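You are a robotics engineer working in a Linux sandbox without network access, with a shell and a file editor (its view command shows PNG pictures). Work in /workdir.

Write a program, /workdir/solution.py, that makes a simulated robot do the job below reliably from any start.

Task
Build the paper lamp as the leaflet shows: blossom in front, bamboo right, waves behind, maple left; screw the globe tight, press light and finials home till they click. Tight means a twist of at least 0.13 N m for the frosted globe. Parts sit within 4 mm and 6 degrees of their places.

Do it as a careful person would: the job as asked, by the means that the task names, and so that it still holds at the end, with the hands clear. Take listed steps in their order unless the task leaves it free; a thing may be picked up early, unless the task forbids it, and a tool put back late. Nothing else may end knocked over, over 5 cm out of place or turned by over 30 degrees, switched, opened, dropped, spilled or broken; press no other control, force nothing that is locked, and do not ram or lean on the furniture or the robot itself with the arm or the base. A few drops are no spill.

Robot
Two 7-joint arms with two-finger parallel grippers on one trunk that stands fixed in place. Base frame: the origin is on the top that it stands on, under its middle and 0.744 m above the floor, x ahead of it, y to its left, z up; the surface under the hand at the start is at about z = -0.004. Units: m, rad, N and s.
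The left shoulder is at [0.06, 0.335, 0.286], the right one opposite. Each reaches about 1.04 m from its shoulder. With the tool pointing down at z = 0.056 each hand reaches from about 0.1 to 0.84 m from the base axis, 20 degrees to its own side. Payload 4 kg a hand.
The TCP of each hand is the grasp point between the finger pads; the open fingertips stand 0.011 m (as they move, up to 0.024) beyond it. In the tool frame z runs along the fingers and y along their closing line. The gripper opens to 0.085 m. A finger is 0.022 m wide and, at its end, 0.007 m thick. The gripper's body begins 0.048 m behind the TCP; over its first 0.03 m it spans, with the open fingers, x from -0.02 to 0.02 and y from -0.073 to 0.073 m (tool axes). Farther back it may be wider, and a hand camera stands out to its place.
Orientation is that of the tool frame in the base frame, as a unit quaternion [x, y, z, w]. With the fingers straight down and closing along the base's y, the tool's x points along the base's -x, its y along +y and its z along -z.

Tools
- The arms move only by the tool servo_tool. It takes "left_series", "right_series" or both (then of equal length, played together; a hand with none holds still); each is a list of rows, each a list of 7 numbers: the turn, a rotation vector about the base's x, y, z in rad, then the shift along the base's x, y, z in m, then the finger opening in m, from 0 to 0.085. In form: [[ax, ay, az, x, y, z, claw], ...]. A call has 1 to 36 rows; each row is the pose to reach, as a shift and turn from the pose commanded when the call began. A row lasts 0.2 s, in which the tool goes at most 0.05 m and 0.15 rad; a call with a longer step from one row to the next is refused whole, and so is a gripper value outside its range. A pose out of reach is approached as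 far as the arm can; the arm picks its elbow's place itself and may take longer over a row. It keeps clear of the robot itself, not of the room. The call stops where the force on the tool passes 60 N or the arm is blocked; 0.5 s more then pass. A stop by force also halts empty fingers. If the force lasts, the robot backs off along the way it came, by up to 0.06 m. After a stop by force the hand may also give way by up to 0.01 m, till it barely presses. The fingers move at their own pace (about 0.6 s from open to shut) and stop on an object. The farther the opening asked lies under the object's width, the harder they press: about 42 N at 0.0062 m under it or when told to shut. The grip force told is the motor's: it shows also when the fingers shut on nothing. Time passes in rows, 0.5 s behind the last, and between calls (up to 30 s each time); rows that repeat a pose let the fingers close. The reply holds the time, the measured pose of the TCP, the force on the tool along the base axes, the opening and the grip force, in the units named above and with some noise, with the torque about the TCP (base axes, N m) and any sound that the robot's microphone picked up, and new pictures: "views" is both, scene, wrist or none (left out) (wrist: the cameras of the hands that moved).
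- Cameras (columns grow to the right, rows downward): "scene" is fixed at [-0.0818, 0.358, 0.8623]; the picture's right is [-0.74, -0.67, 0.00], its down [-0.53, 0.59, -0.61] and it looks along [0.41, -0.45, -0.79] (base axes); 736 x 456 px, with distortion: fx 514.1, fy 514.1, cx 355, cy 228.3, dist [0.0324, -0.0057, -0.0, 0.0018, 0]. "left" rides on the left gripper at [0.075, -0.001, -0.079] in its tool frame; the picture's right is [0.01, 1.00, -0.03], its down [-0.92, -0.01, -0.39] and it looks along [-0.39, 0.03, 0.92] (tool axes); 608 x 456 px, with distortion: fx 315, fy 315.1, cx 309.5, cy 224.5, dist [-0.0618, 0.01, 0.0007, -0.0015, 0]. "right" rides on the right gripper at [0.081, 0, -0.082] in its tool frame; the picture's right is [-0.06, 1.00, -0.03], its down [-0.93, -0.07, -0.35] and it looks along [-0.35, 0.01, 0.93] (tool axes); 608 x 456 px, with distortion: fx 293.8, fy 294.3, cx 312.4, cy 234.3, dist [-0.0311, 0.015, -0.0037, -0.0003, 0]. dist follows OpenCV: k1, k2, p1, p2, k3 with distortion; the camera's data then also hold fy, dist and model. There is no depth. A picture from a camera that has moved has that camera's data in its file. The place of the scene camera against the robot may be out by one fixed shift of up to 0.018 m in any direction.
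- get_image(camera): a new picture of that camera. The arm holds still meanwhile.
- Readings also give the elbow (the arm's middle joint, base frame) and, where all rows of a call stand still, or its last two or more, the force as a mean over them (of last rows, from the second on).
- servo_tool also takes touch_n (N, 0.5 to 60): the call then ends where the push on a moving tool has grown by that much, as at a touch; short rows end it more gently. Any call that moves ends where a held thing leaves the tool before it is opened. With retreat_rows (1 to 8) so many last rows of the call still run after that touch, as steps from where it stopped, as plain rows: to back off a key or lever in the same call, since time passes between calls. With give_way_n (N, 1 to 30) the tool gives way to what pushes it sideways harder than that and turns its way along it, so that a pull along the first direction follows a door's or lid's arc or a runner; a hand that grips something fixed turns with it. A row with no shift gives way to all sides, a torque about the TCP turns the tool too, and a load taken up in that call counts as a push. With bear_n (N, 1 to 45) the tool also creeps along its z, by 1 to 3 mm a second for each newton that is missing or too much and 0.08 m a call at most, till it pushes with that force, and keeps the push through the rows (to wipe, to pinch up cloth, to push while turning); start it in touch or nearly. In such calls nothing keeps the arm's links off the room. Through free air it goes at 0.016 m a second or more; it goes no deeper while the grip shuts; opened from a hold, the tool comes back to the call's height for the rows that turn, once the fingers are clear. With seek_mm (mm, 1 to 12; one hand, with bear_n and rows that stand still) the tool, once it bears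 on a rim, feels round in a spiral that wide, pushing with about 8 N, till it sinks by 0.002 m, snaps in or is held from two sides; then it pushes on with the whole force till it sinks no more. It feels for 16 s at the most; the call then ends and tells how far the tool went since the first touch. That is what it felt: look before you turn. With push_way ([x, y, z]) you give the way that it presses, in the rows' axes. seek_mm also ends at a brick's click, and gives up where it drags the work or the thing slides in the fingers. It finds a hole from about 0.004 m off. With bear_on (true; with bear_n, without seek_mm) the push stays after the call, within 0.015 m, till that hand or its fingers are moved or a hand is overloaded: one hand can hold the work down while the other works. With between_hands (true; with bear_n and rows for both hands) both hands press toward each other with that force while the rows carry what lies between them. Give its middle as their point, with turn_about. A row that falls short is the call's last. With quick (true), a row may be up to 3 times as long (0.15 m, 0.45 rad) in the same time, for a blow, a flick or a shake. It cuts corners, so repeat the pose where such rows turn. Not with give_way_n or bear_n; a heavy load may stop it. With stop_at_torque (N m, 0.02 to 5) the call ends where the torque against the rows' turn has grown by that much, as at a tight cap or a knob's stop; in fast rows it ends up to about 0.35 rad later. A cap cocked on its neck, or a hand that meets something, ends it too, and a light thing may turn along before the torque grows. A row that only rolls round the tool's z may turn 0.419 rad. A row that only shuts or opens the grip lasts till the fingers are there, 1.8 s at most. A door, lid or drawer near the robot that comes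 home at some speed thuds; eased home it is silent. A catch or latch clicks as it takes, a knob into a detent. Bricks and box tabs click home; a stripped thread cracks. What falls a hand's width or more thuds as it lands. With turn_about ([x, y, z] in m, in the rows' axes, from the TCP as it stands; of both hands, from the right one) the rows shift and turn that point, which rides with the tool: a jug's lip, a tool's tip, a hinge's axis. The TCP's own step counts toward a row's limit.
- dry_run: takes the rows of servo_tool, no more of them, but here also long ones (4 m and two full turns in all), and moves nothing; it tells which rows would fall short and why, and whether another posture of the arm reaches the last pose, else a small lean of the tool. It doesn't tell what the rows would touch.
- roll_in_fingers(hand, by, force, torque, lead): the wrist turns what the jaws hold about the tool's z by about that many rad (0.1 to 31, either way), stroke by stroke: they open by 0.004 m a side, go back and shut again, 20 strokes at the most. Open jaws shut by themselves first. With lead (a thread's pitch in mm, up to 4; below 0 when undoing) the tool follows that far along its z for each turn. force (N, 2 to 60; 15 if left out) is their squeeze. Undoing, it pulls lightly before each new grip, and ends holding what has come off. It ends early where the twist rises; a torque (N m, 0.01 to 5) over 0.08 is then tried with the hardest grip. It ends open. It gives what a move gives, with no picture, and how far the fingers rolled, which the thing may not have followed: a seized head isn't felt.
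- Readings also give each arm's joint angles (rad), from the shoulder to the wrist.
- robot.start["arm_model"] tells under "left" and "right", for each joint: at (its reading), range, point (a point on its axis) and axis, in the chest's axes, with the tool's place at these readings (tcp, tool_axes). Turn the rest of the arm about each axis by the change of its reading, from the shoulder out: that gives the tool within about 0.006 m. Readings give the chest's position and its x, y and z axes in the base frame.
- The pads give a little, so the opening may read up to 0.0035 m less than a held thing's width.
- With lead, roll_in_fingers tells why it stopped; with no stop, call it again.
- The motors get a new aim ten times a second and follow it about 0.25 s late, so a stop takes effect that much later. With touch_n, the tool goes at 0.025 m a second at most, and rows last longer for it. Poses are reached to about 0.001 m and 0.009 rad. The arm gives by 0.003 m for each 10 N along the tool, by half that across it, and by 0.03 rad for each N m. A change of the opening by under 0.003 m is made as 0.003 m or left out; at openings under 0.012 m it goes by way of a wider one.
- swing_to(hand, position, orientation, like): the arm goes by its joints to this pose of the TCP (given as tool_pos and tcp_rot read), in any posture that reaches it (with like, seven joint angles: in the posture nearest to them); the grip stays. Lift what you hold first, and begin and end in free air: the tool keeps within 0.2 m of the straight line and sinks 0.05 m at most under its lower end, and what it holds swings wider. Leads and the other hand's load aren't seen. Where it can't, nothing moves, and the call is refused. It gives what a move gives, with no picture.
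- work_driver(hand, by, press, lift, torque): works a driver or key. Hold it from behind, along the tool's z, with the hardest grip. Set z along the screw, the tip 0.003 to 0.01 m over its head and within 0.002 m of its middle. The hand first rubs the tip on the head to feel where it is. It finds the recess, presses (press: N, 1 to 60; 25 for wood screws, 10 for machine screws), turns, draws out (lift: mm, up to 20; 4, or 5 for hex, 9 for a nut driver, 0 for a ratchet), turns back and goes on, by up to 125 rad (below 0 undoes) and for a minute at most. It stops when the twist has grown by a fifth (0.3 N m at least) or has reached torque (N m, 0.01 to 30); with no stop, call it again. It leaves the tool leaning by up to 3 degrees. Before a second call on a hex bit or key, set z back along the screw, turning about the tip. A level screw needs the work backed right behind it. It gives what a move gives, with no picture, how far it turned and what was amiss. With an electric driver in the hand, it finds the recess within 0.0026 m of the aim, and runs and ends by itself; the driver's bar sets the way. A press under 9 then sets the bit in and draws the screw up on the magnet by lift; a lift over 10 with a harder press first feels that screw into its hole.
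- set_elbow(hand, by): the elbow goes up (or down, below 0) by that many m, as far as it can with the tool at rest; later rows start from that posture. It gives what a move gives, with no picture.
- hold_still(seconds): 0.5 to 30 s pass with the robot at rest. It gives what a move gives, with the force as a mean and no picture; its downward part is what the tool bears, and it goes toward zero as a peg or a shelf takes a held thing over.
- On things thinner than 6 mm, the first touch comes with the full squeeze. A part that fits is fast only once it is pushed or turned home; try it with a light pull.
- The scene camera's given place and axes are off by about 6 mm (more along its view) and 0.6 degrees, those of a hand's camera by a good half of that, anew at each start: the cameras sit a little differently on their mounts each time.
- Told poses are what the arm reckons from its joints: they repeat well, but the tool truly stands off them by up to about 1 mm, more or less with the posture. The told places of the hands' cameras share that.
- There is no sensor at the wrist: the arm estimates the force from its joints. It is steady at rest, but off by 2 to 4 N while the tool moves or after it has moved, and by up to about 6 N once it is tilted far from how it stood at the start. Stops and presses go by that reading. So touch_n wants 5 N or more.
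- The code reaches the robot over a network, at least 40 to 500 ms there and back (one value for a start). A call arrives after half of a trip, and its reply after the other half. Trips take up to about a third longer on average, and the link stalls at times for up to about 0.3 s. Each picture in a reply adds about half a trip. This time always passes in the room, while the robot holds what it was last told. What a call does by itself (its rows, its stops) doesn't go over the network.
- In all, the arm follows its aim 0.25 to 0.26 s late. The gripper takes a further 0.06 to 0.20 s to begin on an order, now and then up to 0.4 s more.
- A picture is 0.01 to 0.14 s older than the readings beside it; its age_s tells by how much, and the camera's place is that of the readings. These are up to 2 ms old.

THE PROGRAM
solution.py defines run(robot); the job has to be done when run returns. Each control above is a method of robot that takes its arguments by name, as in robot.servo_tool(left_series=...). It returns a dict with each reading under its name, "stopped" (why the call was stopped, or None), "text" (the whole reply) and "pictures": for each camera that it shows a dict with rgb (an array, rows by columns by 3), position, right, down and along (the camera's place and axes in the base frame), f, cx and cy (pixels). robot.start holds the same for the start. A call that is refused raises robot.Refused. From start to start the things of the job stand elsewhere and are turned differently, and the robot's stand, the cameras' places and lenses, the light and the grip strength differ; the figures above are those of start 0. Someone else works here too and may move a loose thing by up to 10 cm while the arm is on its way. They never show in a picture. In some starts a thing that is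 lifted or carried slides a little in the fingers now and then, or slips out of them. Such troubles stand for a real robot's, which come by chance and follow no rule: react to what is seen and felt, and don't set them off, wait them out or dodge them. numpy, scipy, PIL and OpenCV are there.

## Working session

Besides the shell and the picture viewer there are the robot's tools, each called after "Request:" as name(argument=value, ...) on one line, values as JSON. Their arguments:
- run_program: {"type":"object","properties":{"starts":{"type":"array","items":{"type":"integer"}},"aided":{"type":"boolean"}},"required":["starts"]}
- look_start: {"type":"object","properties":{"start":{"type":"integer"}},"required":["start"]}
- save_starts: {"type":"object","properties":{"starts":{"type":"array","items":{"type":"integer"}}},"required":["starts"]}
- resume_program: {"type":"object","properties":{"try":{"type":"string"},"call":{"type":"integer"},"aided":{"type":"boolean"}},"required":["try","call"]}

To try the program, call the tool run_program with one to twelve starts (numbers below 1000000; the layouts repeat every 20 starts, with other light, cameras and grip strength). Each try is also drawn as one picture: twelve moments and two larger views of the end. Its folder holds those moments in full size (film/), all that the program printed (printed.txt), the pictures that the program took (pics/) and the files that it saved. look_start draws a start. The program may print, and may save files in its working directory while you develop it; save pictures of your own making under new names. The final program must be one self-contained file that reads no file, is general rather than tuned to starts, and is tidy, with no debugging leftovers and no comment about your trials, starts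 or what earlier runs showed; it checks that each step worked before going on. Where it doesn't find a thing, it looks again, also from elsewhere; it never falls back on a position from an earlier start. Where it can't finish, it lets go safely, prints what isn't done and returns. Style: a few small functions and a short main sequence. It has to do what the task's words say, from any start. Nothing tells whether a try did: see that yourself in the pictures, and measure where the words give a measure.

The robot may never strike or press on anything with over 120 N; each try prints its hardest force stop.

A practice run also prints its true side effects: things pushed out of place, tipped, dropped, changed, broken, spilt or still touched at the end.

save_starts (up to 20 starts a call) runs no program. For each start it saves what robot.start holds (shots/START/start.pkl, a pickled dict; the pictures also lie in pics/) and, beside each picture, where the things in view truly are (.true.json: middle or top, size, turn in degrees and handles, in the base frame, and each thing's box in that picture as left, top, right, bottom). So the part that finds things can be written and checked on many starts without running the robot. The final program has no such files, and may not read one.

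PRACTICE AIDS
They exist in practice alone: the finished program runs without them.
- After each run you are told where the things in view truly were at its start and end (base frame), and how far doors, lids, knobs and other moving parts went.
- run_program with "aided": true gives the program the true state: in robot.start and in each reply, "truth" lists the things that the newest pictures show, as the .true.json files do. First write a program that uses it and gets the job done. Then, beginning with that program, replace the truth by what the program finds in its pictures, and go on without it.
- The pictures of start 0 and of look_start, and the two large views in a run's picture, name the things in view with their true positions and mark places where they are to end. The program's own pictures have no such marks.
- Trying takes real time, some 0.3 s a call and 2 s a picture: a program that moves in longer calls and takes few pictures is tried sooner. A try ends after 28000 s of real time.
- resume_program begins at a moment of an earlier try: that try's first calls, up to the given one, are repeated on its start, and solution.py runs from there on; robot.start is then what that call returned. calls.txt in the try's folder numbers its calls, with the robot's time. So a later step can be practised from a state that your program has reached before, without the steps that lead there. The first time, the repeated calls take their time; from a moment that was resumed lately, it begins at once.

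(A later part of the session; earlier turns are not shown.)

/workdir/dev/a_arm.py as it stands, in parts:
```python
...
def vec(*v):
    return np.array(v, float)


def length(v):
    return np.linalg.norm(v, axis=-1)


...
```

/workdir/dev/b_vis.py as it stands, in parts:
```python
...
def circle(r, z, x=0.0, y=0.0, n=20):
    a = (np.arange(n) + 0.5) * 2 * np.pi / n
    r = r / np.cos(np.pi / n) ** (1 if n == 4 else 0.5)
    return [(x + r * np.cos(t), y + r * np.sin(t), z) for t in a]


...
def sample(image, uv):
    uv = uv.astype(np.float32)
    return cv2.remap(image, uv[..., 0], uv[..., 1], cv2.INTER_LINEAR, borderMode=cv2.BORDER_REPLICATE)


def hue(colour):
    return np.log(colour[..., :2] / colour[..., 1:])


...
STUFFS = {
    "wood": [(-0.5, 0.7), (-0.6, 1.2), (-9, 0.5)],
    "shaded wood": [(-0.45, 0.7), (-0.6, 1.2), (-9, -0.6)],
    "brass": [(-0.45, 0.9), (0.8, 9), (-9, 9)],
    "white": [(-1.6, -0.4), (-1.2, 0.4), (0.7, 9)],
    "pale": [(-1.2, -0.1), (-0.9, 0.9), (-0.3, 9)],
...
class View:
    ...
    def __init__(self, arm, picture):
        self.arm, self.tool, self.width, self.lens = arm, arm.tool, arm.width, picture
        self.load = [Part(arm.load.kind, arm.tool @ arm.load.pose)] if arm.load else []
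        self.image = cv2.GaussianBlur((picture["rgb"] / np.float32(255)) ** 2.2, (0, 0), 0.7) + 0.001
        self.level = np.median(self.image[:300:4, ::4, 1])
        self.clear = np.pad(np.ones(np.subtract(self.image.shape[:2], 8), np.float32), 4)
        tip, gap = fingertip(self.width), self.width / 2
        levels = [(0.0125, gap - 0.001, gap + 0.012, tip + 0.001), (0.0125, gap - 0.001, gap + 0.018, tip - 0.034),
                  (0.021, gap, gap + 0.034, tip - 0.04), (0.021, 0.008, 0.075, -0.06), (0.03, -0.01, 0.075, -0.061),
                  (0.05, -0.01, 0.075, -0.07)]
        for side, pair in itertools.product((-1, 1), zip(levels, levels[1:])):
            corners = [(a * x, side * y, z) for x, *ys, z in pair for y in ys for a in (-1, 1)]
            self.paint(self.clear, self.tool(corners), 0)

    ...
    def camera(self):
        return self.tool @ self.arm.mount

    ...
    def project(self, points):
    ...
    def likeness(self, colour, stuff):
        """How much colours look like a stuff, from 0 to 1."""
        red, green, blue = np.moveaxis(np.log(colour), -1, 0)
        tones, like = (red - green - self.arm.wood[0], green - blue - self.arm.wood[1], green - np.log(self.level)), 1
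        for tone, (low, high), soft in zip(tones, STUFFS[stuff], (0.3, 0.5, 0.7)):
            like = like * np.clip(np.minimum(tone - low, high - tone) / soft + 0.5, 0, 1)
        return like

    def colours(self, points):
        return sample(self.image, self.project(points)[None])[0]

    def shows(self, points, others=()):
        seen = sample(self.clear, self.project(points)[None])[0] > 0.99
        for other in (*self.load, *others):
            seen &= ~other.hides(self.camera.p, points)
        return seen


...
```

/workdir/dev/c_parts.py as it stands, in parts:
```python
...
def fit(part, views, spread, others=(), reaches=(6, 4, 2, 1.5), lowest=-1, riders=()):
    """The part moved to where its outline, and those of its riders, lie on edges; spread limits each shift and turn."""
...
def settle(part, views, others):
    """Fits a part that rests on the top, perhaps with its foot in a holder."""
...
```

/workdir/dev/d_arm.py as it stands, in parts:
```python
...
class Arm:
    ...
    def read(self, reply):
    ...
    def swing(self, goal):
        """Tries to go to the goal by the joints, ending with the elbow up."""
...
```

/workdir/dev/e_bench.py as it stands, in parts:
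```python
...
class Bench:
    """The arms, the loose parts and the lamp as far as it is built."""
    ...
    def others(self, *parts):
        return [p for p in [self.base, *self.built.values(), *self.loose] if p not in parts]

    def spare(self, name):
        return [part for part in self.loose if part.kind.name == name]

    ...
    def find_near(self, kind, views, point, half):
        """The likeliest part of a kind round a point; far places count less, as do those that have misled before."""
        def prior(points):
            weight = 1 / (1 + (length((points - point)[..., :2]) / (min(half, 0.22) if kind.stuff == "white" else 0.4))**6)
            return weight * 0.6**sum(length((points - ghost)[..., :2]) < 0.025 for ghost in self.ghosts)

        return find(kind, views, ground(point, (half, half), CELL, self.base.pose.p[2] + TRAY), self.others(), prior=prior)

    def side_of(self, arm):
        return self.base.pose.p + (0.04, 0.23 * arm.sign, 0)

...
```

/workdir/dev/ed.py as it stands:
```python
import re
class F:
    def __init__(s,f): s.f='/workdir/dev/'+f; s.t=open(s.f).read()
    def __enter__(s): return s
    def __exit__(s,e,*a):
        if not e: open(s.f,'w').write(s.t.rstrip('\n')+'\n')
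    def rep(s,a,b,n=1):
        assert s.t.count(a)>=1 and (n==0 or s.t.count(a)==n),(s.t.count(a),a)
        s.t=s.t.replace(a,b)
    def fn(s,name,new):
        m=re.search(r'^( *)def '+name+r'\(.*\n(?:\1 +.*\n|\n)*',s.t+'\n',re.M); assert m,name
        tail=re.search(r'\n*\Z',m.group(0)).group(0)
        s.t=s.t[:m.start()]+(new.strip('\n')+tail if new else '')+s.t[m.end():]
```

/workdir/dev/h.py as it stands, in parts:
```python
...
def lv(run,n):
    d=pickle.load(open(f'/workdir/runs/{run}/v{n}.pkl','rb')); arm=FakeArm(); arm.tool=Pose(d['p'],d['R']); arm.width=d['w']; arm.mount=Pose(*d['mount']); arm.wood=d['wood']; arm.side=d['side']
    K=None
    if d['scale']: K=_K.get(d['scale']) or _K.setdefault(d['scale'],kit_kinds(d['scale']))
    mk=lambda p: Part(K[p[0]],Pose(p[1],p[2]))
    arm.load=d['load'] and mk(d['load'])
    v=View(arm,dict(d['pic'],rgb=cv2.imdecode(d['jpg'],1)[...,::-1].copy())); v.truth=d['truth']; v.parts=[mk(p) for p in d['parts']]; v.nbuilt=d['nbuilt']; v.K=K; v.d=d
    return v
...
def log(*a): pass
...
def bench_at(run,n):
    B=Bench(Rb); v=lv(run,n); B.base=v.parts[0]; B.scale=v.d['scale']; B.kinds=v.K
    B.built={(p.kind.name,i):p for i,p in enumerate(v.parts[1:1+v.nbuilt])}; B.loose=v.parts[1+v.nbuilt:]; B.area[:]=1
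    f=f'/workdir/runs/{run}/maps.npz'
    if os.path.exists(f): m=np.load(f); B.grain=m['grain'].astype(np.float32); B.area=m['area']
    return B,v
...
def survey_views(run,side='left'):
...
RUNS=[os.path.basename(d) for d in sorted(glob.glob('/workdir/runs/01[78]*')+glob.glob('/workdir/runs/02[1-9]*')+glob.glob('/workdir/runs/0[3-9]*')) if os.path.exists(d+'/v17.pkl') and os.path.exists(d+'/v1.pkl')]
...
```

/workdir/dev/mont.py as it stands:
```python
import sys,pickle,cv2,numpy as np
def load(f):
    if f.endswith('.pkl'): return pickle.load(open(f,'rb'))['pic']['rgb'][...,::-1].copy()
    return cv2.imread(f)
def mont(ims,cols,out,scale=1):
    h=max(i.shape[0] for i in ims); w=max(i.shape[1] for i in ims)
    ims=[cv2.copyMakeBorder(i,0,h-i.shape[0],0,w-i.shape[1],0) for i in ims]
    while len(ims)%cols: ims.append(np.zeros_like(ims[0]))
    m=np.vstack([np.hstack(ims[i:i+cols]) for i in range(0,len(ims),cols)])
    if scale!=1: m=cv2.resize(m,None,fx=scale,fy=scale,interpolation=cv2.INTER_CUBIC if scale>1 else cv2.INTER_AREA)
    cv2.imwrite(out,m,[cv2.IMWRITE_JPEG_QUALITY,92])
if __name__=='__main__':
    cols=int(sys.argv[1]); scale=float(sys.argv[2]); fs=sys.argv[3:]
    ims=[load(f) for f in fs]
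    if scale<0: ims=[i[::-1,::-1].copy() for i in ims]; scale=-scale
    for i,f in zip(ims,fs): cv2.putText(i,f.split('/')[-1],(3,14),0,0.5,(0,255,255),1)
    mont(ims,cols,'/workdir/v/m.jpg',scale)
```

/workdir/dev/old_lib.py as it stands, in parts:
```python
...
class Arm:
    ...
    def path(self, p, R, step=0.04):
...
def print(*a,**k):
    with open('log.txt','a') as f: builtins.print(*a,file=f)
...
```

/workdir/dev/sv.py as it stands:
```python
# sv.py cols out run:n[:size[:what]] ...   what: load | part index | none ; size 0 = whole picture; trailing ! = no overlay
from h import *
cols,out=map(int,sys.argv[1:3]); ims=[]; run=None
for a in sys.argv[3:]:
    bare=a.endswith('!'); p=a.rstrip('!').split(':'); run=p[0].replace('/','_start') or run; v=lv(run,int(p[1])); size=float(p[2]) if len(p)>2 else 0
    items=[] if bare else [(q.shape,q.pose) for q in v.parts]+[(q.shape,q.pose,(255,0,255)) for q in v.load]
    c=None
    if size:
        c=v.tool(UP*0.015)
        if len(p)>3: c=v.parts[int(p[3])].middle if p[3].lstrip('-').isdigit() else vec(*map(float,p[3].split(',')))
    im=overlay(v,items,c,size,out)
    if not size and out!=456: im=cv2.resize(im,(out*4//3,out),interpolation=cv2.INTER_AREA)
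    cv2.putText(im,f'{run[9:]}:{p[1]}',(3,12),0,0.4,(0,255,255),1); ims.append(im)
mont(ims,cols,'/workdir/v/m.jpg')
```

```bash
cd /workdir/dev; cat c_parts.py
```

```text
# ---------------------------------------------------------------- the parts

CELL, TRAY = 0.002, 0.006


# Where each part is gripped (mm): its width there, the height on it, and how far the fingertips may reach past.
GRIPS = {"light": (35.2, 37, [10]), "globe": (33.3, 26, [10, 7]), "post": (17.8, 130, [14, 1]), "slat": (4.5, 27, [10]),
         "panel": (4.5, 93, [23, 10]), "frame": (13.8, 39, [10]), "finial": (19.8, 10, [7, 4.5, 0.7]),
         "flat slat": (31.5, 2.2, [1])}


class Kind:
    """A sort of part; period is the turn that leaves it as it was (0: any), cuts are its telling heights."""

    def __init__(self, name, count, shape, stuff, period, cuts=(0.3, 0.5, 0.7)):
        self.name, self.count, self.shape, self.stuff, self.period, self.cuts = name, count, shape, stuff, period, cuts
        self.middle = UP * shape.size[2] / 2
        width, height, depths = GRIPS.get(name, (0, 0, []))
        self.width, self.grip, self.depths = width * shape.scale / 1000, UP * height * shape.scale / 1000, vec(*depths) / 1000

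    def rests(self):
        """The ways it can rest on a floor, with its middle over the origin."""
        step = min(np.pi / 8, 0.007 / self.shape.size[0])
        poses = [Pose(R=turn(UP * yaw)) for yaw in np.arange(0, self.period + 0.01, step)]
        tilts = {"light": [90], "globe": [90], "finial": [90, 139]}.get(self.name, [])
        return poses + [Pose(R=turn(UP * i * np.pi / 8)) @ self.tipped(tilt) for tilt in tilts for i in range(16)]

    def tipped(self, degrees):
        pose = Pose(R=turn(Y * np.radians(degrees))) @ Pose(-self.middle)
        return pose + UP * -pose(np.concatenate(self.shape.corners))[:, 2].min()


class Part:
    def __init__(self, kind, pose, score=1.0):
        self.kind, self.shape, self.pose, self.score, self.just_seen = kind, kind.shape, pose, score, False
        self.ink = self.put_by = None

    @property
    def middle(self):
        return self.pose(self.kind.middle)

    @property
    def corners(self):
        return self.pose(np.concatenate(self.shape.corners))

    @property
    def upright(self):
        return self.pose.R[2, 2] > 0.9

    def hides(self, eye, points):
        rays = unit(points - eye)
        if length(np.cross(rays, self.middle - eye)).min(initial=1) > length(self.shape.size) / 2:
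            return np.zeros(len(points), bool)
        return self.shape.first_hit(self.pose.inv(eye), rays @ self.pose.R) < length(points - eye) - 0.001


def kit_kinds(scale):
    def board(height):
        return Shape(scale, [block((88.6, 4.4, height), 0)], least=4)

    plate = [block(size, 0, *np.multiply(at, side)) for side in (-1, 1)
             for size, at in (((128, 24, 8), (0, 52)), ((24, 128, 8), (52, 0)))]
    handle = [block((110, 14, 14), 32), block((10, 12, 24), 8, -45), block((10, 12, 24), 8, 45)]
    frame = Shape(scale, plate + handle, [circle(3.8, 8, 50 * a, 50 * b, n=12) for a, b in CORNERS])
    light = Shape(scale, [turned((17.2, 0), (18, 1.5), (18, 46)), turned((5, 46), (4.5, 57))], [circle(18, 46)[::-1]])
    globe = Shape(scale, [turned((15, 0), (15, 14)), turned((15, 13.5), (16.8, 18), (16.8, 34), (11, 44), (2, 52))])
    post = Shape(scale, [block((18, 18, 152), 0), turned((3, 152), (3, 170.5), (2.2, 172))])
    kinds = [Kind("pin", 0, Shape(scale, [turned((3, 0), (3, 18.5), (2.2, 20))]), "brass", 0),
             Kind("holder", 0, Shape(scale, [block((33, 33, 21), 0)]), None, np.pi / 2),
             Kind("base", 0, base_shape(scale), None, np.pi / 2),
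             Kind("post", 4, post, "shaded wood", np.pi / 2, (0.3, 0.6, 0.85)),
             Kind("panel", 4, board(101), "pale", np.pi, (0.99,)),
             Kind("frame", 1, frame, "wood", np.pi, (0.1, 0.85)),
             Kind("globe", 1, globe, "white", 0),
             Kind("light", 1, light, "white", 0, (0.5, 0.75, 0.8)),
             Kind("slat", 4, board(32), "red", np.pi, (0.6, 0.9)),
             Kind("flat slat", 0, Shape(scale, [block((88.6, 32, 4.4), 0)], least=4), "red", np.pi, (0.9,)),
             Kind("finial", 4, Shape(scale, [turned((10, 0), (10, 14.5), (0.7, 22.7))], [circle(3.2, 0, n=12)]), "brass", 0)]
    return {kind.name: kind for kind in kinds}


def fit(part, views, spread, others=(), reaches=(6, 4, 2, 1.5), lowest=-1, riders=()):
    """The part moved to where its outline, and those of its riders, lie on edges; spread limits each shift and turn."""
    pivot, sofar = Pose(part.middle), np.zeros(7)
    for reach in reaches:
        shift, found, count = pivot @ Pose(-part.middle), [], 5
        for view, piece in itertools.product(views, (part, *riders)):
            pose = shift @ piece.pose
            points, out = piece.shape.outline(pose.inv(view.camera.p))
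            points, out = pose(points[points[:, 2] > lowest]), out[points[:, 2] > lowest] @ pose.R.T
            if not len(points):
                continue
            seen = view.shows(points, [other for other in others if other is not piece])
            count += 0.7 * seen.sum() + 0.3 * view.shows(points).sum()
            if seen.any():
                miss, plain, pixel = view.edges(points[seen], out[seen], reach, piece.kind.stuff)
                found.append((twist_rows(pivot, points[seen], out[seen]) / pixel[:, None], miss - sofar[6], plain))
        if not found:
            return Part(part.kind, part.pose, 0)
        rows, miss, plain = map(np.concatenate, zip(*found))
        rows = np.c_[rows, np.ones(len(rows))]
        step = robust_step(rows, miss, plain, np.r_[spread, 0.1], sofar, reach)
        pivot, sofar = pivot.nudged(step), sofar + step
    return Part(part.kind, pivot @ Pose(-part.middle) @ part.pose, np.sum(plain / (1 + (miss - rows @ step)**4)) / count)


def slide(load, views):
    """How far a load has slid along the pads, by the edges that such a slide moves."""
    way = unit(-views[0].tool.R[2] * (1, 0, 1))
    steps = ground((0, 0.01), (0.004, 0.012), 0.0005, 0).reshape(-1, 3)[:, :2]
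    shifts, score = steps @ [np.cross(Y, way), way], 0
    for view in map(View.from_tool, views):
        points, out = load.shape.outline(load.pose.inv(view.camera.p))
        points, out = load.pose(points), out @ load.pose.R.T
        telling = np.flatnonzero((np.abs(out[:, 1]) < 0.7) & view.shows(points))
        for i in telling[::1 + len(telling) // 40]:
            miss, plain, _ = view.edges(points[i] + shifts, out[i], 1.5)
            score = score + plain / (1 + miss**2)
    return shifts[np.argmax(score / (1 + length(steps / (0.006, 0.025))**2))]


def stuff_map(view, kind, others):
    """Where a picture shows the kind's stuff (as a log likelihood), and where it can tell."""
    like, clear = view.likeness(view.image, kind.stuff), view.clear.copy()
    if kind.stuff in CONTRASTS:
        channel, width, rise = CONTRASTS[kind.stuff]
        tone = np.log(view.image[..., channel]) / rise
        half = int(width / 2 * view.lens["f"] / max(view.camera.p[2] - 0.03, 0.15))
        backdrop = cv2.morphologyEx(tone, cv2.MORPH_CLOSE, np.ones((half | 1,) * 2)) if kind.stuff == "white" else tone
        backdrop = cv2.morphologyEx(backdrop, cv2.MORPH_OPEN, np.ones((2 * half + 1,) * 2))
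        like *= np.clip(tone - backdrop, 0, 1)
    for other in others:
        for corners in other.shape.corners:
            view.paint(clear, other.pose(corners), 0)
    return np.dstack([clear * np.log(0.1 + 0.9 * like), clear])


def match_maps(kind, views, grid, others):
    """For each way of resting and each place on the floor, how well the kind's cross-sections match all views."""
    seen = [(view, stuff_map(view, kind, others)) for view in views]
    near = ground((0, 0), [length(kind.shape.size[:2 if kind.period else 3]) / 2 + 0.012] * 2, CELL, 0)
    layers, maps = {}, []
    for rest in kind.rests():
        maps.append(0)
        for z in np.round(2 * rest(kind.middle)[2] * vec(*kind.cuts), 4):
            if z not in layers:
                total = sum(sample(image, view.project(grid + UP * z)) for view, image in seen)
                layers[z] = np.exp((total[..., 0] - 0.7) / (total[..., 1] + 0.3))
            gap = kind.shape.gap(rest.inv(near + UP * z))
            inside, around = gap < 0.0005, (gap > 0.002) & (gap < 0.008)
            maps[-1] += cv2.filter2D(layers[z], -1, inside / inside.sum() - around / around.sum()) / len(kind.cuts)
    return np.array(maps)


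def ink(panel, views, others):
    """How the hue of a panel's print differs from its paper, on average."""
    size, total, count = panel.shape.size, np.zeros(2), 20
    points = panel.pose(ground((0, 0.55 * size[2]), size[[0, 2]] * 0.35, 0.003, 0).reshape(-1, 3)[:, [0, 2, 1]])
    for view in views:
        colours = view.colours(points)[view.shows(points, others)]
        if len(colours) > 50 and abs(unit(view.camera.p - panel.middle) @ panel.pose.R[:, 1]) > 0.15:
            tint = hue(colours) - np.median(hue(colours[np.argsort(-colours.sum(1))[:len(colours) // 5]]), 0)
            total, count = total + tint[length(tint) > 0.25].sum(0), count + len(tint)
    return total / count


def streaked(finial, views, others):
    """How far the gleams on a lying finial run along its axis, from 0 to 1."""
    up = unit(finial.pose.R[2] * (1, 1, 0))
    points = [turn(UP * angle) @ up * 10 + UP * z for angle in np.linspace(-0.8, 0.8, 7) for z in (2, 5.5, 9, 12.5)]
    points = finial.pose(vec(*points) * finial.shape.scale / 1000)
    tones = [np.log(view.colours(points).sum(1)).reshape(7, 4) for view in views if view.shows(points, others).all()]
    return sum(tone.mean(1).var() for tone in tones) / (sum(tone.var() for tone in tones) + 0.01)


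def marked(part, views, others):
    """How well the marks show that tell a part from its look-alikes: a print, or brass on top or round about."""
    def brass(points):
        colours = np.concatenate([view.colours(points)[view.shows(points, others)] for view in views])
        return views[0].likeness(colours, "brass").sum() / (len(colours) + 1)

    if part.kind.name == "panel":
        return min(1, 0.5 + 8 * length(ink(part, views, others)))
    if part.kind.name == "finial":
        likely = 1 if part.upright else 0.87 if part.pose.R[2, 2] < -0.4 else 0.65 + 0.7 * streaked(part, views, others)**2
        return likely * (1 - brass(part.middle + circle(0.017, 0)))**2
    top = brass(part.pose(np.outer(np.linspace(0.88, 0.97, 4), part.shape.size * UP)))
    return {"post": 0.5 + 0.7 * top, "light": 0.7 + 0.5 * top, "globe": 1 - top}.get(part.kind.name, 1)


def squared(post, views, others):
    """The post turned so that the dark lines of its grooves lie in the middles of its faces."""
    turns = turn(np.outer(np.radians(np.arange(360)), UP))
    across = vec(*itertools.product([9], (-4.5, 0, 4.5), range(35, 140, 13))) * post.shape.scale / 1000
    points, score = post.pose(across @ turns.transpose(0, 2, 1)).reshape(-1, 3), 0
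    for view in views:
        tone = np.log(view.colours(points).sum(1)).reshape(360, 3, -1)
        dip = (np.minimum(tone[:, 0], tone[:, 2]) - tone[:, 1]) * view.shows(points, others).reshape(360, 3, -1).all(1)
        facing = turns[:, :, 0] @ unit(post.pose.inv(view.camera.p) * (1, 1, 0))
        score = score + (dip.sum(1) * np.clip(4 * facing - 1, 0, 1)).reshape(4, 90).sum(0)
    return Part(post.kind, post.pose @ Pose(R=turns[np.argmax(score)]))


def settle(part, views, others):
    """Fits a part that rests on the top, perhaps with its foot in a holder."""
    name = part.kind.name
    height, tilt = {"finial": (0.002, 0.005), "panel": (0.0004, 0.005), "flat slat": (0.0015, 0.03)}.get(name, (0.0004, 0.001))
    spread, lowest = (0.01, 0.01, height, tilt, tilt), 0.016 if part.upright and name in ("post", "slat", "panel") else -1
    part = fit(part, views, (*spread, 0.3), others, lowest=lowest)
    for _ in range(2 * (name == "post" and part.upright)):
        part = fit(squared(part, views, others), views, (*spread, 0), others, (4, 1.5), lowest)
    part.score *= marked(part, views, others)
    return part


def best_of(parts):
    return max(parts, key=lambda part: part.score)


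def polish(part, views, others, floors):
    """Tries a part on floors that much higher or lower, and a post also turned."""
    eye = np.mean([view.camera.p for view in views], 0) - part.middle
    if part.kind.name == "post" and part.upright:
        part = best_of([part, settle(Part(part.kind, part.pose @ Pose(R=turn(UP * 0.8))), views, others)])
    rival = best_of([part] + [settle(Part(part.kind, part.pose + eye * step / eye[2]), views, others) for step in floors])
    return rival if rival.score > (1.6 if part.kind.name in ("slat", "post") else 1.07) * part.score else part


def find(kind, views, grid, others, floors=(-TRAY,), prior=lambda points: 1):
    """The likeliest part of a kind on the grid's floor, apart from the other parts; prior weighs the places."""
    def nearest_views(point):
        return sorted(views, key=lambda view: length(view.camera.p - point) - view.shows(point[None], others)[0])[:5]

    maps, rests, found = match_maps(kind, views, grid, others), kind.rests(), []
    for _ in range(max(6, len(grid) // 20)):
        spot = grid[np.unravel_index((maps.max(0) * prior(grid)).argmax(), maps.shape[1:])]
        away = length(grid - spot)
        match, spots = maps[:, away < 0.015], grid[away < 0.015]
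        maps[:, away < (0.015 if kind.period else 0.6 * kind.shape.size[2])] = -1
        ranks = np.argsort(-match.max(1))[:2]
        if not kind.period:
            best = np.argmax(match[1:].max(1))
            ranks = range(0, len(rests), 2) if kind.name == "finial" else [0, 1 + best, 1 + (best + 8) % 16]
        for r in ranks:
            found.append(settle(Part(kind, rests[r] + spots[match[r].argmax()]), nearest_views(spot + kind.middle), others))
            found[-1].weight = prior(spot) * np.clip(match.max() / (0.45 if kind.stuff in ("red", "white") else 0.25), 0, 1)
            found[-1].score *= found[-1].weight
        if best_of(found).score > 0.45:
            break
    best = best_of(found)
    part = polish(settle(best, nearest_views(best.middle), others), nearest_views(best.middle), others, floors)
    return Part(kind, part.pose, part.score * best.weight)
```

```bash
cd /workdir/dev; sed -n 135,200p b_vis.py; cat t_hue.py; cat t_surv.py; cat t_fin.py
```

```text
        view.tool, view.load = Pose(), []
        return view

    def project(self, points):
        local = self.camera.inv(points)
        x, y = np.moveaxis(local[..., :2] / np.maximum(local[..., 2:], 0.005), -1, 0)
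        k1, k2, p1, p2, k3 = self.lens["dist"]
        r = np.minimum(x * x + y * y, 2.5)
        gain = 1 + r * (k1 + r * (k2 + r * k3)) + 2 * (p1 * y + p2 * x)
        return np.stack([self.lens["f"] * (x * gain + p2 * r) + self.lens["cx"] - 0.5,
                         self.lens["fy"] * (y * gain + p1 * r) + self.lens["cy"] - 0.5], -1)

    def paint(self, image, corners, value):
        cv2.fillConvexPoly(image, cv2.convexHull((self.project(corners) * 8).astype(np.int32)), value, shift=3)

    def across(self, points, out, steps):
        """Pixel size at each point, and the picture places along its outward way."""
        pixel = self.camera.inv(points)[:, 2] / self.lens["f"]
        return pixel, self.project(points[:, None] + (out * pixel[:, None])[:, None] * steps[:, None])

    def edges(self, points, out, reach, stuff=None):
        """How many pixels outward of each point its edge lies, how plain that edge is, and the pixel's size."""
        steps = np.arange(-reach - 3, reach + 3.1, 0.5)
        pixel, uv = self.across(points, out, steps)
        colour = sample(self.image, uv)
        slope = length(colour[:, 6:-4] - colour[:, 4:-6])
        left, peak, right = slope[:, :-2], slope[:, 1:-1], slope[:, 2:]
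        plain = length(np.sqrt(colour[:, 9:-3]) - np.sqrt(colour[:, 3:-9]))
        plain = plain / (plain + 0.05) * ((peak >= left) & (peak > right))
        if stuff:
            like = self.likeness(colour, stuff)
            plain = plain * (0.2 + 0.8 * like[:, 2:-10] * (1 - 0.5 * like[:, 10:-2]))
        best = np.arange(len(points)), np.argmax(plain * np.exp(-0.5 * (steps[6:-6] / reach)**2), 1)
        fine = (left - right)[best] / np.minimum((left - 2 * peak + right)[best], -1e-9)
        return steps[6:-6][best[1]] + 0.25 * np.clip(fine, -1, 1), plain[best], pixel

    def likeness(self, colour, stuff):
        """How much colours look like a stuff, from 0 to 1."""
        red, green, blue = np.moveaxis(np.log(colour), -1, 0)
        tones, like = (red - green - self.arm.wood[0], green - blue - self.arm.wood[1], green - np.log(self.level)), 1
        for tone, (low, high), soft in zip(tones, STUFFS[stuff], (0.3, 0.5, 0.7)):
            like = like * np.clip(np.minimum(tone - low, high - tone) / soft + 0.5, 0, 1)
        return like

    def colours(self, points):
        return sample(self.image, self.project(points)[None])[0]

    def shows(self, points, others=()):
        seen = sample(self.clear, self.project(points)[None])[0] > 0.99
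        for other in (*self.load, *others):
            seen &= ~other.hides(self.camera.p, points)
        return seen


def twist_rows(pose, points, out):
    """How a small shift and turn of a pose move its points along their outward ways."""
    out = out @ pose.R
    return np.hstack([out, np.cross(pose.inv(points), out)])


def robust_step(rows, misses, weights, spread, sofar, reach):
    """Least squares that discounts outliers; spread is how far each unknown may stray in all."""
    rows, step = rows * spread, np.zeros(len(spread))
    for _ in range(6):
        w = weights / (1 + ((misses - rows @ step) / (reach / 3))**2)
        step = np.linalg.solve((rows.T * w) @ rows + np.eye(len(step)), (rows.T * w) @ misses - sofar / (spread + 1e-12))
from h import *
import collections
D=collections.defaultdict(list); seen=set()
for run in RUNS[::-1]:
    s=run.split('start')[1]
    if s in seen: continue
    try: vs,f=survey_views(run)
    except Exception as e: continue
    if not vs: continue
    seen.add(s); sc=f.d['scale']; W=vs[0].arm.wood; D['wood'].append((*W,0,int(s)))
    def add(k,P,o):
        C=[(v.colours(P)/v.level)[v.shows(P,o)] for v in vs[-3:]]; C=np.concatenate(C)
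        if len(C)>3: D[k].append((*(np.median(hue(C),0)-W),np.log(np.median(C[:,1])),int(s)))
    for p in f.parts:
        o=[q for q in f.parts if q is not p]
        if p.kind.name=='frame':
            add('frame',p.pose(np.array([(x,52*s_,8) for x in (-30,-10,10,30) for s_ in(-1,1)])*sc/1000),o)
            add('tray',p.pose(np.array([(x,25*s_,0) for x in (-20,0,20) for s_ in(-1,1)])*sc/1000),f.parts)
        if p.kind.name=='finial': add('finial',p.middle+circle(0.006,0),o)
        if p.kind.name in('globe','light'): add('white',p.middle+circle(0.011,0),o)
for k,v in D.items():
    v=np.array(v); print(k,len(v))
    for i in range(3): o=np.argsort(v[:,i]); print('   ',np.percentile(v[:,i],[0,2,10,50,90,98,100]),v[o[:3],3],v[o[-3:],3])
from h import *
cv2.setNumThreads(1)
for run in [r for r in RUNS if len(sys.argv)<4 or sys.argv[3] in r][int(sys.argv[1])::int(sys.argv[2])]:
    B=Bench(Rb); out=run[1:3]+'/'+run[9:]; t0=time.time()
    for arm,names in zip(B.arms[::-1],(("panel","slat"),("post","frame","globe","light","finial"))):
        vs,f=survey_views(run,arm.side)
        if vs is None: continue
        B.kinds=f.K; B.base=f.parts[0]; T=true_parts(vs)
        for name in names:
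            P=[]
            for _ in range(f.K[name].count): P.append(B.find_near(f.K[name],vs,B.side_of(arm),0.3)); B.loose.append(P[-1])
            x=B.find_near(f.K[name],vs,B.side_of(arm),0.3)
            e=max([min(length(p.middle-t['centre']) for p in P)*1000 for k,_,t in T if k==name],default=0)
            out+=f" {name[:3]} {min(p.score for p in P):.2f}/{x.score:.2f}"+(f" e{e:.1f}" if e>2 else '')
            if name=='finial': out+=f" d{max(length((p.middle-B.side_of(arm))[:2]) for p in P):.2f}"
    print(out.replace('0.','.'),'%.0fs'%(time.time()-t0),flush=True)
from h import *
import re
cv2.setNumThreads(1)
out=[]
for run in [r for r in RUNS if r[:3]>='021'][int(sys.argv[1])::2]:
    L=open(f'../runs/{run}/log.txt').read()
    for m in re.finditer(r'#(\d+) refit finial.*\n(?:.*swing.*\n)?\d+ #(\d+) refit finial',L):
        n=int(m[2]); B,v=bench_at(run,n); vs=[lv(run,k) for k in(n-2,n-1,n)]
        p=min((p for p in B.loose if p.kind.name=='finial'),key=lambda p:length(p.middle-v.tool.p)); o=B.others(p); K=p.kind; rs=K.rests()
        floor=p.middle*(1,1,0)+UP*min(p.corners[:,2].min(),B.base.pose.p[2]+TRAY)
        row=[]
        for V in (vs[:2],vs):
            S=[settle(Part(K,r+floor),V,o).score for r in rs[::2]]; row+=[S[0],max(S[1:9])/S[0],max(S[9:])/S[0]]
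        out.append((max(row[1:3]+row[4:]),run[:3]+run[9:],n,np.array(row)))
print(len(out))
for o in sorted(out,key=lambda o:-o[0])[:5]: print(*o[1:])
```

```bash
cd /workdir/dev; cat > t_tmp.py <<'E'
from h import *
ims=[]
for run,ns,P in (('037_start737',(9,14,15,196),(0.211,0.003,0.008)),('037_start731',(13,),(0.068,-0.083,0.007))):
    vs,f=survey_views(run)
    for n in ns:
        v=lv(run,n)
        if n<20: v.arm.mount,v.arm.wood=vs[0].arm.mount,vs[0].arm.wood
        u=v.project(vec(*P)).astype(int); s=np.s_[max(u[1]-28,0):u[1]+28,max(u[0]-28,0):u[0]+28]
        H=hue(v.image)-v.arm.wood
        g=lambda a,lo,hi: np.dstack([np.clip((a[s]-lo)/(hi-lo),0,1)*255]*3).astype(np.uint8)
        row=[v.lens['rgb'][s][...,::-1],g(H[...,0],-1,1),g(H[...,1],0,3),g(np.log(v.image[...,1]/v.level),-2,2),g(v.likeness(v.image,'brass'),0,1)]
        ims+=[cv2.resize(np.ascontiguousarray(r),(168,168),interpolation=cv2.INTER_NEAREST) for r in row]
        print(run,n,np.median(hue(v.colours(vec(*P)+circle(.006,0))),0)-v.arm.wood,np.median(hue(v.colours(vec(*P)+circle(.02,0))),0)-v.arm.wood)
mont(ims,5,'/workdir/v/m.jpg')
E
python t_tmp.py
```

```text
037_start737 9 [-0.03  1.62] [-0.44  0.95]
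037_start737 14 [-0.19  1.17] [-0.35  1.24]
037_start737 15 [-0.    1.67] [-0.43  0.97]
037_start737 196 [0.12 1.85] [-0.35  1.31]
037_start731 13 [-0.12  1.41] [-0.37  1.01]
```

View /workdir/v/m.jpg

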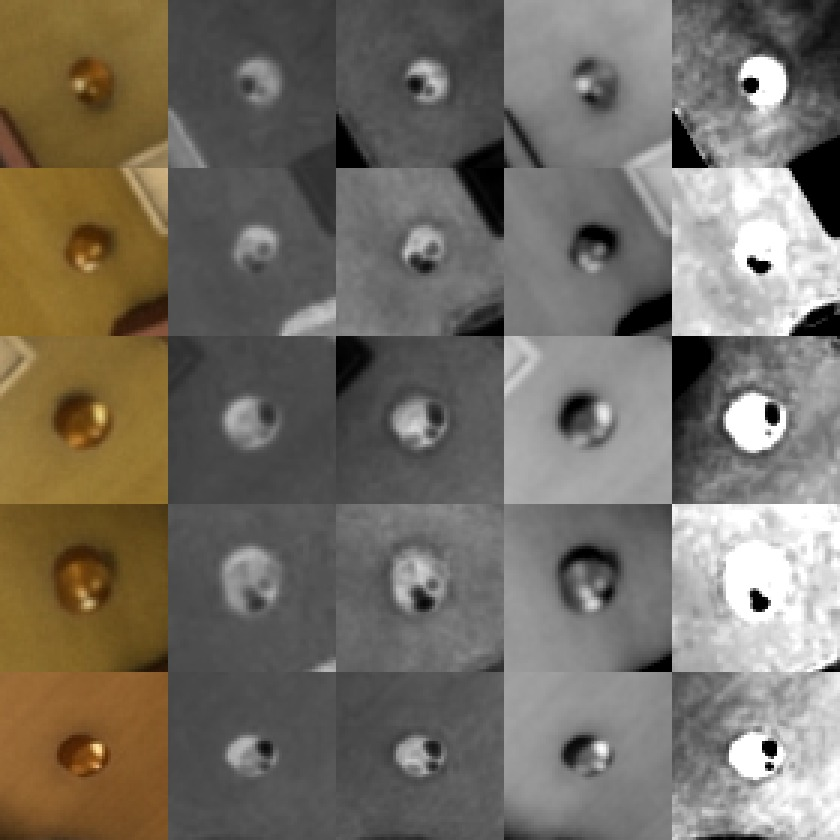

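```bash
cd /workdir/dev; cat > t_brass.py <<'E'
# t_brass.py I N : finial survey scores + confirm scores + built scores on all debug runs
from h import *
import re
cv2.setNumThreads(1)
out=[]; seen=set()
for run in [r for r in RUNS if r[:3]>='022'][::-1][int(sys.argv[1])::int(sys.argv[2])]:
    B=Bench(Rb); arm=B.arms[0]
    try: vs,f=survey_views(run,'left')
    except Exception: continue
    if not vs: continue
    B.kinds=f.K; B.base=f.parts[0]; B.loose=[p for p in f.parts[1:] if p.kind.name!='finial']; P=[]
    oth=[settle(p,vs[-3:],B.others(p)).score for n in('post','light','globe') for p in B.spare(n)[:1]]
    for _ in range(5): P.append(B.find_near(f.K['finial'],vs,B.side_of(arm),0.3)); B.loose.append(P[-1])
    L=open(f'../runs/{run}/log.txt').read(); C=[]
    for m in re.finditer(r'#(\d+) refit finial.*\n(?:.*swing.*\n)?\d+ #(\d+) refit finial',L):
        n=int(m[2]); B2,v=bench_at(run,n); V=[lv(run,k) for k in(n-2,n-1,n)]
        p=min(B2.spare('finial'),key=lambda p:length(p.middle-v.tool.p)); s=settle(p,V,B2.others(p))
        C.append((s.score,fit(s,V[-1:],(0.002,0.002,0.001,0,0,0.05),B2.others(p)).score,*s.middle))
    I=[]
    for m in re.finditer(r'#(\d+) BUILT finial',L):
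        n=int(m[1]); B2,v=bench_at(run,n); p=list(B2.built.values())[-1]
        I.append(fit(p,[lv(run,n-1),v],(0.001,0.001,0.001,0.002,0.002,0.002),B2.others(p),(3,2)).score)
    out.append((run,[p.score for p in P],C,I,oth))
pickle.dump(out,open(f'/tmp/brass_{sys.argv[3]}_{sys.argv[1]}.pkl','wb'))
E
time (python t_brass.py 0 2 old & python t_brass.py 1 2 old; wait); cat ed.py; grep -n "likeness" *.py | grep -v "^t_"
```

```text
Still running in the background as job /tmp/bash_jobs.1000/77e92835d7f6 (pid 16665).
```

```bash
cat /tmp/bash_jobs.1000/77e92835d7f6/{rc,stdout,stderr} 2>&1 | tail -40; ls /tmp/brass_*; pgrep -af t_brass
```

```text
0
import re
class F:
    def __init__(s,f): s.f='/workdir/dev/'+f; s.t=open(s.f).read()
    def __enter__(s): return s
    def __exit__(s,e,*a):
        if not e: open(s.f,'w').write(s.t.rstrip('\n')+'\n')
    def rep(s,a,b,n=1):
        assert s.t.count(a)>=1 and (n==0 or s.t.count(a)==n),(s.t.count(a),a)
        s.t=s.t.replace(a,b)
    def fn(s,name,new):
        m=re.search(r'^( *)def '+name+r'\(.*\n(?:\1 +.*\n|\n)*',s.t+'\n',re.M); assert m,name
        tail=re.search(r'\n*\Z',m.group(0)).group(0)
        s.t=s.t[:m.start()]+(new.strip('\n')+tail if new else '')+s.t[m.end():]
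b_vis.py:165:            like = self.likeness(colour, stuff)
b_vis.py:171:    def likeness(self, colour, stuff):
c_parts.py:126:    like, clear = view.likeness(view.image, kind.stuff), view.clear.copy()
c_parts.py:182:        return views[0].likeness(colours, "brass").sum() / (len(colours) + 1)

real	12m26.027s
user	24m6.532s
sys	0m0.864s
/tmp/brass_old_0.pkl
/tmp/brass_old_1.pkl
```

```bash
cd /workdir/dev; cat > /tmp/e.py <<'E'
import sys; sys.path.insert(0,'/workdir/dev')
from ed import F
with F('b_vis.py') as f:
    f.rep("            like = self.likeness(colour, stuff)\n","            like = sample(self.likeness(stuff), uv)\n")
    f.rep("        self.level = np.median(self.image[:300:4, ::4, 1])\n","        self.level, self.likes = np.median(self.image[:300:4, ::4, 1]), {}\n")
    f.fn('likeness','''
    def window(self, width):
        """A square of pixels that is so wide on the top."""
        return np.ones((int(width * self.lens["f"] / max(self.camera.p[2] - 0.03, 0.15)) | 1,) * 2)

    def likeness(self, stuff):
        """How much each pixel looks like a stuff, from 0 to 1; brass is also warmer than what lies round it."""
        if stuff not in self.likes:
            red, green, blue = np.moveaxis(np.log(self.image), -1, 0)
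            tones, like = (red - green - self.arm.wood[0], green - blue - self.arm.wood[1], green - np.log(self.level)), 1
            for tone, (low, high), soft in zip(tones, STUFFS[stuff], (0.3, 0.5, 0.7)):
                like = like * np.clip(np.minimum(tone - low, high - tone) / soft + 0.5, 0, 1)
            if stuff == "brass":
                backdrop = cv2.morphologyEx(cv2.blur(red - blue, (5, 5)), cv2.MORPH_OPEN, self.window(0.04))
                like = like * np.clip((red - blue - backdrop) / 0.35 - 0.7, 0, 1)
            self.likes[stuff] = np.float32(like)
        return self.likes[stuff]
''')
with F('c_parts.py') as f:
    f.rep("view.likeness(view.image, kind.stuff), view.clear.copy()","view.likeness(kind.stuff), view.clear.copy()")
    f.rep('''        half = int(width / 2 * view.lens["f"] / max(view.camera.p[2] - 0.03, 0.15))
        backdrop = cv2.morphologyEx(tone, cv2.MORPH_CLOSE, np.ones((half | 1,) * 2)) if kind.stuff == "white" else tone
        backdrop = cv2.morphologyEx(backdrop, cv2.MORPH_OPEN, np.ones((2 * half + 1,) * 2))
        like *= np.clip(tone - backdrop, 0, 1)
''','''        backdrop = cv2.morphologyEx(tone, cv2.MORPH_CLOSE, view.window(width / 2)) if kind.stuff == "white" else tone
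        like = like * np.clip(tone - cv2.morphologyEx(backdrop, cv2.MORPH_OPEN, view.window(width)), 0, 1)
''')
    f.rep('''        colours = np.concatenate([view.colours(points)[view.shows(points, others)] for view in views])
        return views[0].likeness(colours, "brass").sum() / (len(colours) + 1)
''','''        like = np.concatenate([view.at(view.likeness("brass"), points)[view.shows(points, others)] for view in views])
        return like.sum() / (len(like) + 1)
''')
with F('b_vis.py') as f:
    f.rep('''    def colours(self, points):
        return sample(self.image, self.project(points)[None])[0]
''','''    def at(self, image, points):
        return sample(image, self.project(points)[None])[0]

    def colours(self, points):
        return self.at(self.image, points)
''')
    f.rep("seen = sample(self.clear, self.project(points)[None])[0] > 0.99","seen = self.at(self.clear, points) > 0.99")
E
python /tmp/e.py && grep -n "likeness\|from_tool" [a-f]_*.py; (python t_brass.py 0 2 new > /tmp/b0.txt 2>&1 & python t_brass.py 1 2 new > /tmp/b1.txt 2>&1 &) ; sleep 20; cat /tmp/b0.txt /tmp/b1.txt
```

```text
b_vis.py:132:    def from_tool(self):
b_vis.py:165:            like = sample(self.likeness(stuff), uv)
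b_vis.py:175:    def likeness(self, stuff):
c_parts.py:114:    for view in map(View.from_tool, views):
c_parts.py:126:    like, clear = view.likeness(kind.stuff), view.clear.copy()
c_parts.py:179:        like = np.concatenate([view.at(view.likeness("brass"), points)[view.shows(points, others)] for view in views])
```

```bash
cd /workdir/dev; python sv.py 4 400 037/731:173:0.16:0.394,-0.399,0.012! 037/731:174:0.16:0.394,-0.399,0.012! 037/731:183:0.16:0.394,-0.399,0.012! 037/731:184:0.16:0.394,-0.399,0.012!; cat d_arm.py
```

```text
# ---------------------------------------------------------------- the arms

def line(start, goal, step=0.04, long_way=False):
    """Poses along the straight way from start to goal."""
    (yaw0, lean0), (yaw1, lean1) = yaw_and_lean(start.R), yaw_and_lean(goal.R)
    spin = wrap(yaw1 - yaw0)
    spin -= long_way * np.copysign(2 * np.pi, spin)
    n = int(max(length(goal.p - start.p), (abs(spin) + length(lean1 - lean0)) * min(0.28, 30 * step)) / step) + 1
    return [Pose(start.p + (goal.p - start.p) * f, down(yaw0 + spin * f, lean0 + (lean1 - lean0) * f))
            for f in np.arange(1, n + 1) / n]


@functools.cache
def hand_points(opening, width):
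    """Points on the hand and wrist, with a margin, while it closes from an opening to a width."""
    gap, tip = 500 * opening, 1000 * fingertip(width)
    boxes = [((-12, 12), (500 * width + 3, gap + 8), (tip - 6, tip)), ((-12, 12), (gap, gap + 15), (tip - 42, tip - 5)),
             ((-17, 17), (gap, gap + 36), (tip - 58, tip - 39)), ((-19, 19), (gap, gap * 0.6 + 53), (-60, tip - 56)),
             ((-19, 19), (40, gap * 0.3 + 64), (-100, -46)), ((-23, 23), (0, 45), (-100, -46)),
             ((-40, 40), (0, 27), (-200, -100)), ((-27, 27), (0, 41), (-200, -100)),
             ((-59, -35), (0, 20), (-124, -81)), ((40, 105), (0, 25), (-125, -78)), ((35, 85), (0, 50), (-175, -138)),
             ((-50, 50), (0, 50), (-360, -200))]
    points = []
    for box in boxes:
        step = 3 if box[2][1] > 0 else 5 if box[2][1] > -150 else 12
        lattice = np.stack(np.meshgrid(*(np.linspace(a, b, int((b - a) / step) + 2) for a, b in box)), -1).reshape(-1, 3)
        points.append(lattice[np.isclose(lattice[:, :, None], box).any((1, 2)) & (lattice[:, 1] >= 0)])
    points = np.concatenate(points) / 1000
    return np.float32(np.r_[points, points * (1, -1, 1)])


class Arm:
    """One arm with its hand and camera; load is the part that it holds, posed in the tool's frame."""

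    def __init__(self, robot, side):
        self.robot, self.side, self.sign = robot, side, 1 if side == "left" else -1
        self.model = {key: np.array(value) for key, value in robot.start["arm_model"][side].items()}
        self.chest = np.array(robot.start["chest position"])
        self.shoulder = self.chest + self.model["point"][1]
        self.links = length(np.diff([*self.model["point"][[1, 3, 5]], self.model["tcp"]], axis=0))
        self.opening, self.load, self.source, self.wood, self.clicked = OPEN, None, None, None, False
        self.read(robot.start)
        picture = robot.start["pictures"][side]
        axes = Rotation.from_matrix(np.transpose([picture[axis] for axis in ("right", "down", "along")]))
        self.mount = self.tool.inv @ Pose(picture["position"], axes.as_matrix())

    def read(self, reply):
        position, turned_by, self.q, self.moment, self.width = (
            np.array(reply[f"{self.side}_{key}"]) for key in ("tool_pos", "tcp_rot", "joint angles", "moment", "grip_width"))
        self.force = np.array(reply[f"{self.side}_ft_force"])  #dbg
        self.tool, self.reply = Pose(position, Rotation.from_quat(turned_by).as_matrix()), reply
        dbg_read(self)  #dbg
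        self.clicked |= "snap" in reply["text"] or "click" in reply["text"]
        if self.load and (self.width < 0.5 * self.load.kind.width or "left the tool" in reply["text"]):
            kind, point, self.load = self.load.kind, self.tool(self.load.middle), None
            raise Lost(f"the {kind.name} slipped out of the fingers", kind, point)
        return reply["stopped"]

    def call(self, control, **arguments):
        return self.read(getattr(self.robot, control)(hand=self.side, **arguments))

    def look(self):
        return View(self, self.robot.get_image(camera=self.side)["pictures"][self.side])

    def reckon(self, q):
        """The tool's pose at joint angles q, and how it changes with them."""
        m, R, t, points, axes = self.model, np.eye(3), self.chest, [], []
        for step, point, axis in zip(turn(m["axis"] * (q - m["at"])[:, None]), m["point"], m["axis"]):
            points.append(R @ point + t)
            axes.append(R @ axis)
            R = R @ step
            t = points[-1] - R @ point
        tool = Pose(R @ m["tcp"] + t, R @ m["tool_axes"].T)
        return tool, np.hstack([np.cross(axes, tool.p - points), axes]).T

    def nearer(self, q, goal, free=1):
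        """Joint angles one least step nearer to the goal, and how far off it q is."""
        tool, J = self.reckon(q)
        miss, J = np.r_[goal.p - tool.p, rotvec(goal.R @ tool.R.T)], J * free
        step = J.T @ np.linalg.solve(J @ J.T + 1e-5 * np.eye(6), miss)
        return q + step * 0.4 / max(0.4, np.abs(step).max()), length(miss)

    def allows(self, q, margin):
        return np.all((q > self.model["range"][:, 0] + margin) & (q < self.model["range"][:, 1] - margin))

    def has_room(self, tool, margin):
        """Whether the arm and hand keep off the trunk's pole, the other arm and their own column."""
        links = np.linspace(self.shoulder, tool(-UP * self.links[2]), 12)[:, :2]
        hand = tool(hand_points(0.05, 0.05)[::60])
        own, other = self.shoulder[:2], self.shoulder[:2] * (1, -1)
        girth = np.interp(hand[:, 2], (0.05, 0.12, 0.2), (0.04, 0.06, 0.1))
        gaps = [length(links) - 0.075, length(links - other) - 0.15, length(hand[:, :2]) - 0.07,
                length(hand[:, :2] - other) - girth, length(hand[:, :2] - own) - 0.065]
        return np.concatenate(gaps).min() > margin

    def posture(self, goal, margin=0.05):
        """Joint angles for a tool pose with the elbow up, or None where the arm can't take it."""
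        m, (upper, fore, hand) = self.model, self.links
        to = goal(-UP * hand) - self.shoulder
        bend = np.arccos(np.clip((to @ to - upper**2 - fore**2) / (2 * upper * fore), -1, 1))
        if not (0.4 < bend < m["range"][3, 1] and self.has_room(goal, margin / 8)):
            return None
        lift = np.arccos(unit(to)[2]) - np.arctan2(fore * np.sin(bend), upper + fore * np.cos(bend))
        q = vec(np.arctan2(to[1], to[0]) * m["axis"][0, 2], lift, 0, bend, 0, np.pi - lift - bend, 0)
        q[6] = wrap(yaw_and_lean(goal.R)[0] - yaw_and_lean(self.reckon(q)[0].R)[0]) * np.sign(m["axis"][6, 2])
        for _ in range(14):
            q, miss = self.nearer(q, goal, vec(1, 1, 0, 1, 1, 1, 1))
            if miss < 1e-3:
                return wrap(q) if self.allows(wrap(q), margin) else None
        return None

    def strain(self, q, poses):
        """How far the elbow would hang aside after these poses; endless where the arm would leave its range."""
        for pose in poses:
            q, miss = self.nearer(self.nearer(q, pose)[0], pose)
            if miss > 0.03 or not (self.allows(q, 0.03) and self.has_room(pose, 0)):
                return np.inf
        return abs(q[2] * np.sin(q[1]))

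    def rows(self, rows, **options):
        series = [[*map(float, row), float(self.opening)] for row in rows]
        return self.read(self.robot.servo_tool(**{self.side + "_series": series}, **options))

    def play(self, poses, **options):
        """Goes through the poses; tells why it stopped short, if it did."""
        for i in range(0, len(poses), 36):
            stopped = self.rows([np.r_[rotvec(p.R @ self.tool.R.T), p.p - self.tool.p] for p in poses[i:i + 36]], **options)
            if stopped:
                return stopped
        return None

    def move(self, goal, step=0.04, **options):
        return self.play(line(self.tool, goal, step) + [goal], **options)

    def fingers(self, opening):
        self.opening = opening
        self.rows(np.zeros((2, 6)))

    def press(self, force):
        """Presses down; it aims a little toward the shoulder, since the arm gives the other way."""
        way = unit(0.3 * unit((self.shoulder - self.tool.p) * (1, 1, 0)) - UP)
        self.rows(np.zeros((6, 6)), bear_n=force, push_way=way.tolist())
        log("  press", force, self.tool.p * 1000, self.force, self.clicked)  #dbg

    def above(self, pose, height):
        """The pose raised to a height at least; right by the other arm, the way up slants off its shoulder."""
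        away = (pose.p - self.shoulder * (1, -1, 1)) * (1, 1, 0)
        lack = min(0.17, 0.06 + 0.5 * height) - length(away)
        return pose + (UP * max(0, height - pose.p[2]) + unit(away) * max(0, lack))

    def rise(self, height):
        if self.tool.p[2] < height - 0.003:
            self.move(self.above(self.tool, height))

    def travel(self, goal, height, opening=None):
        """Up to a height, across while the fingers take their opening, and straight down to the goal."""
        self.rise(height)
        over, self.opening = self.above(goal, height), opening or self.opening
        ways = (line(self.tool, over, long_way=long_way) + line(over, goal) for long_way in (False, True))
        way = next((way for way in ways if self.strain(self.q, way) < 0.25), None)
        if way is None:
            self.move(self.tool + UP * 0.05)
            if not (self.swing(over + UP * 0.05) or self.swing(over)):
                self.detour(over)
            way = line(self.tool, over) + line(over, goal)
        self.play(way + [goal])
        if length(self.tool.p - goal.p) > 0.008 or length(rotvec(self.tool.R.T @ goal.R)) > 0.05:
            raise Mishap(f"the {self.side} hand did not get where it should")

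    def swing(self, goal):
        """Tries to go to the goal by the joints, ending with the elbow up."""
        q, quaternion = self.posture(goal), Rotation.from_matrix(goal.R).as_quat()
        if q is None:
            return False
        try:
            log("swing", self.q, q)  #dbg
            self.call("swing_to", position=goal.p.tolist(), orientation=quaternion.tolist(), like=q.tolist())
        except self.robot.Refused:
            log("REFUSED")  #dbg
            return False
        return True

    def detour(self, goal):
        """Goes to a roomy place and there takes a posture from which the straight way leads to the goal."""
        places = [self.shoulder + (0.33, y * self.sign, 0.15) for y in (-0.18, 0.1)]
        hubs = [Pose(place, down(yaw)) for place in places for yaw in np.arange(0, 6.28, 0.4)]
        hubs = [hub for hub in hubs if self.posture(hub) is not None]

        def effort(q, poses):
            return min(self.strain(q, poses), 9) + 0.02 * len(poses)

        self.move(min(hubs, key=lambda hub: effort(self.q, line(self.tool, hub))))
        self.swing(min(hubs, key=lambda hub: effort(self.posture(hub), line(hub, goal))))

    def over(self, point, bearing, height, offset=(0, 0)):
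        """An upright tool pose with the point at an offset; at bearing 0 the camera is toward the shoulder."""
        x, y, _ = point - self.shoulder
        return Pose((*point[:2], height), down(np.arctan2(y, x) + self.sign * bearing)) @ Pose(-vec(*offset, 0))
```

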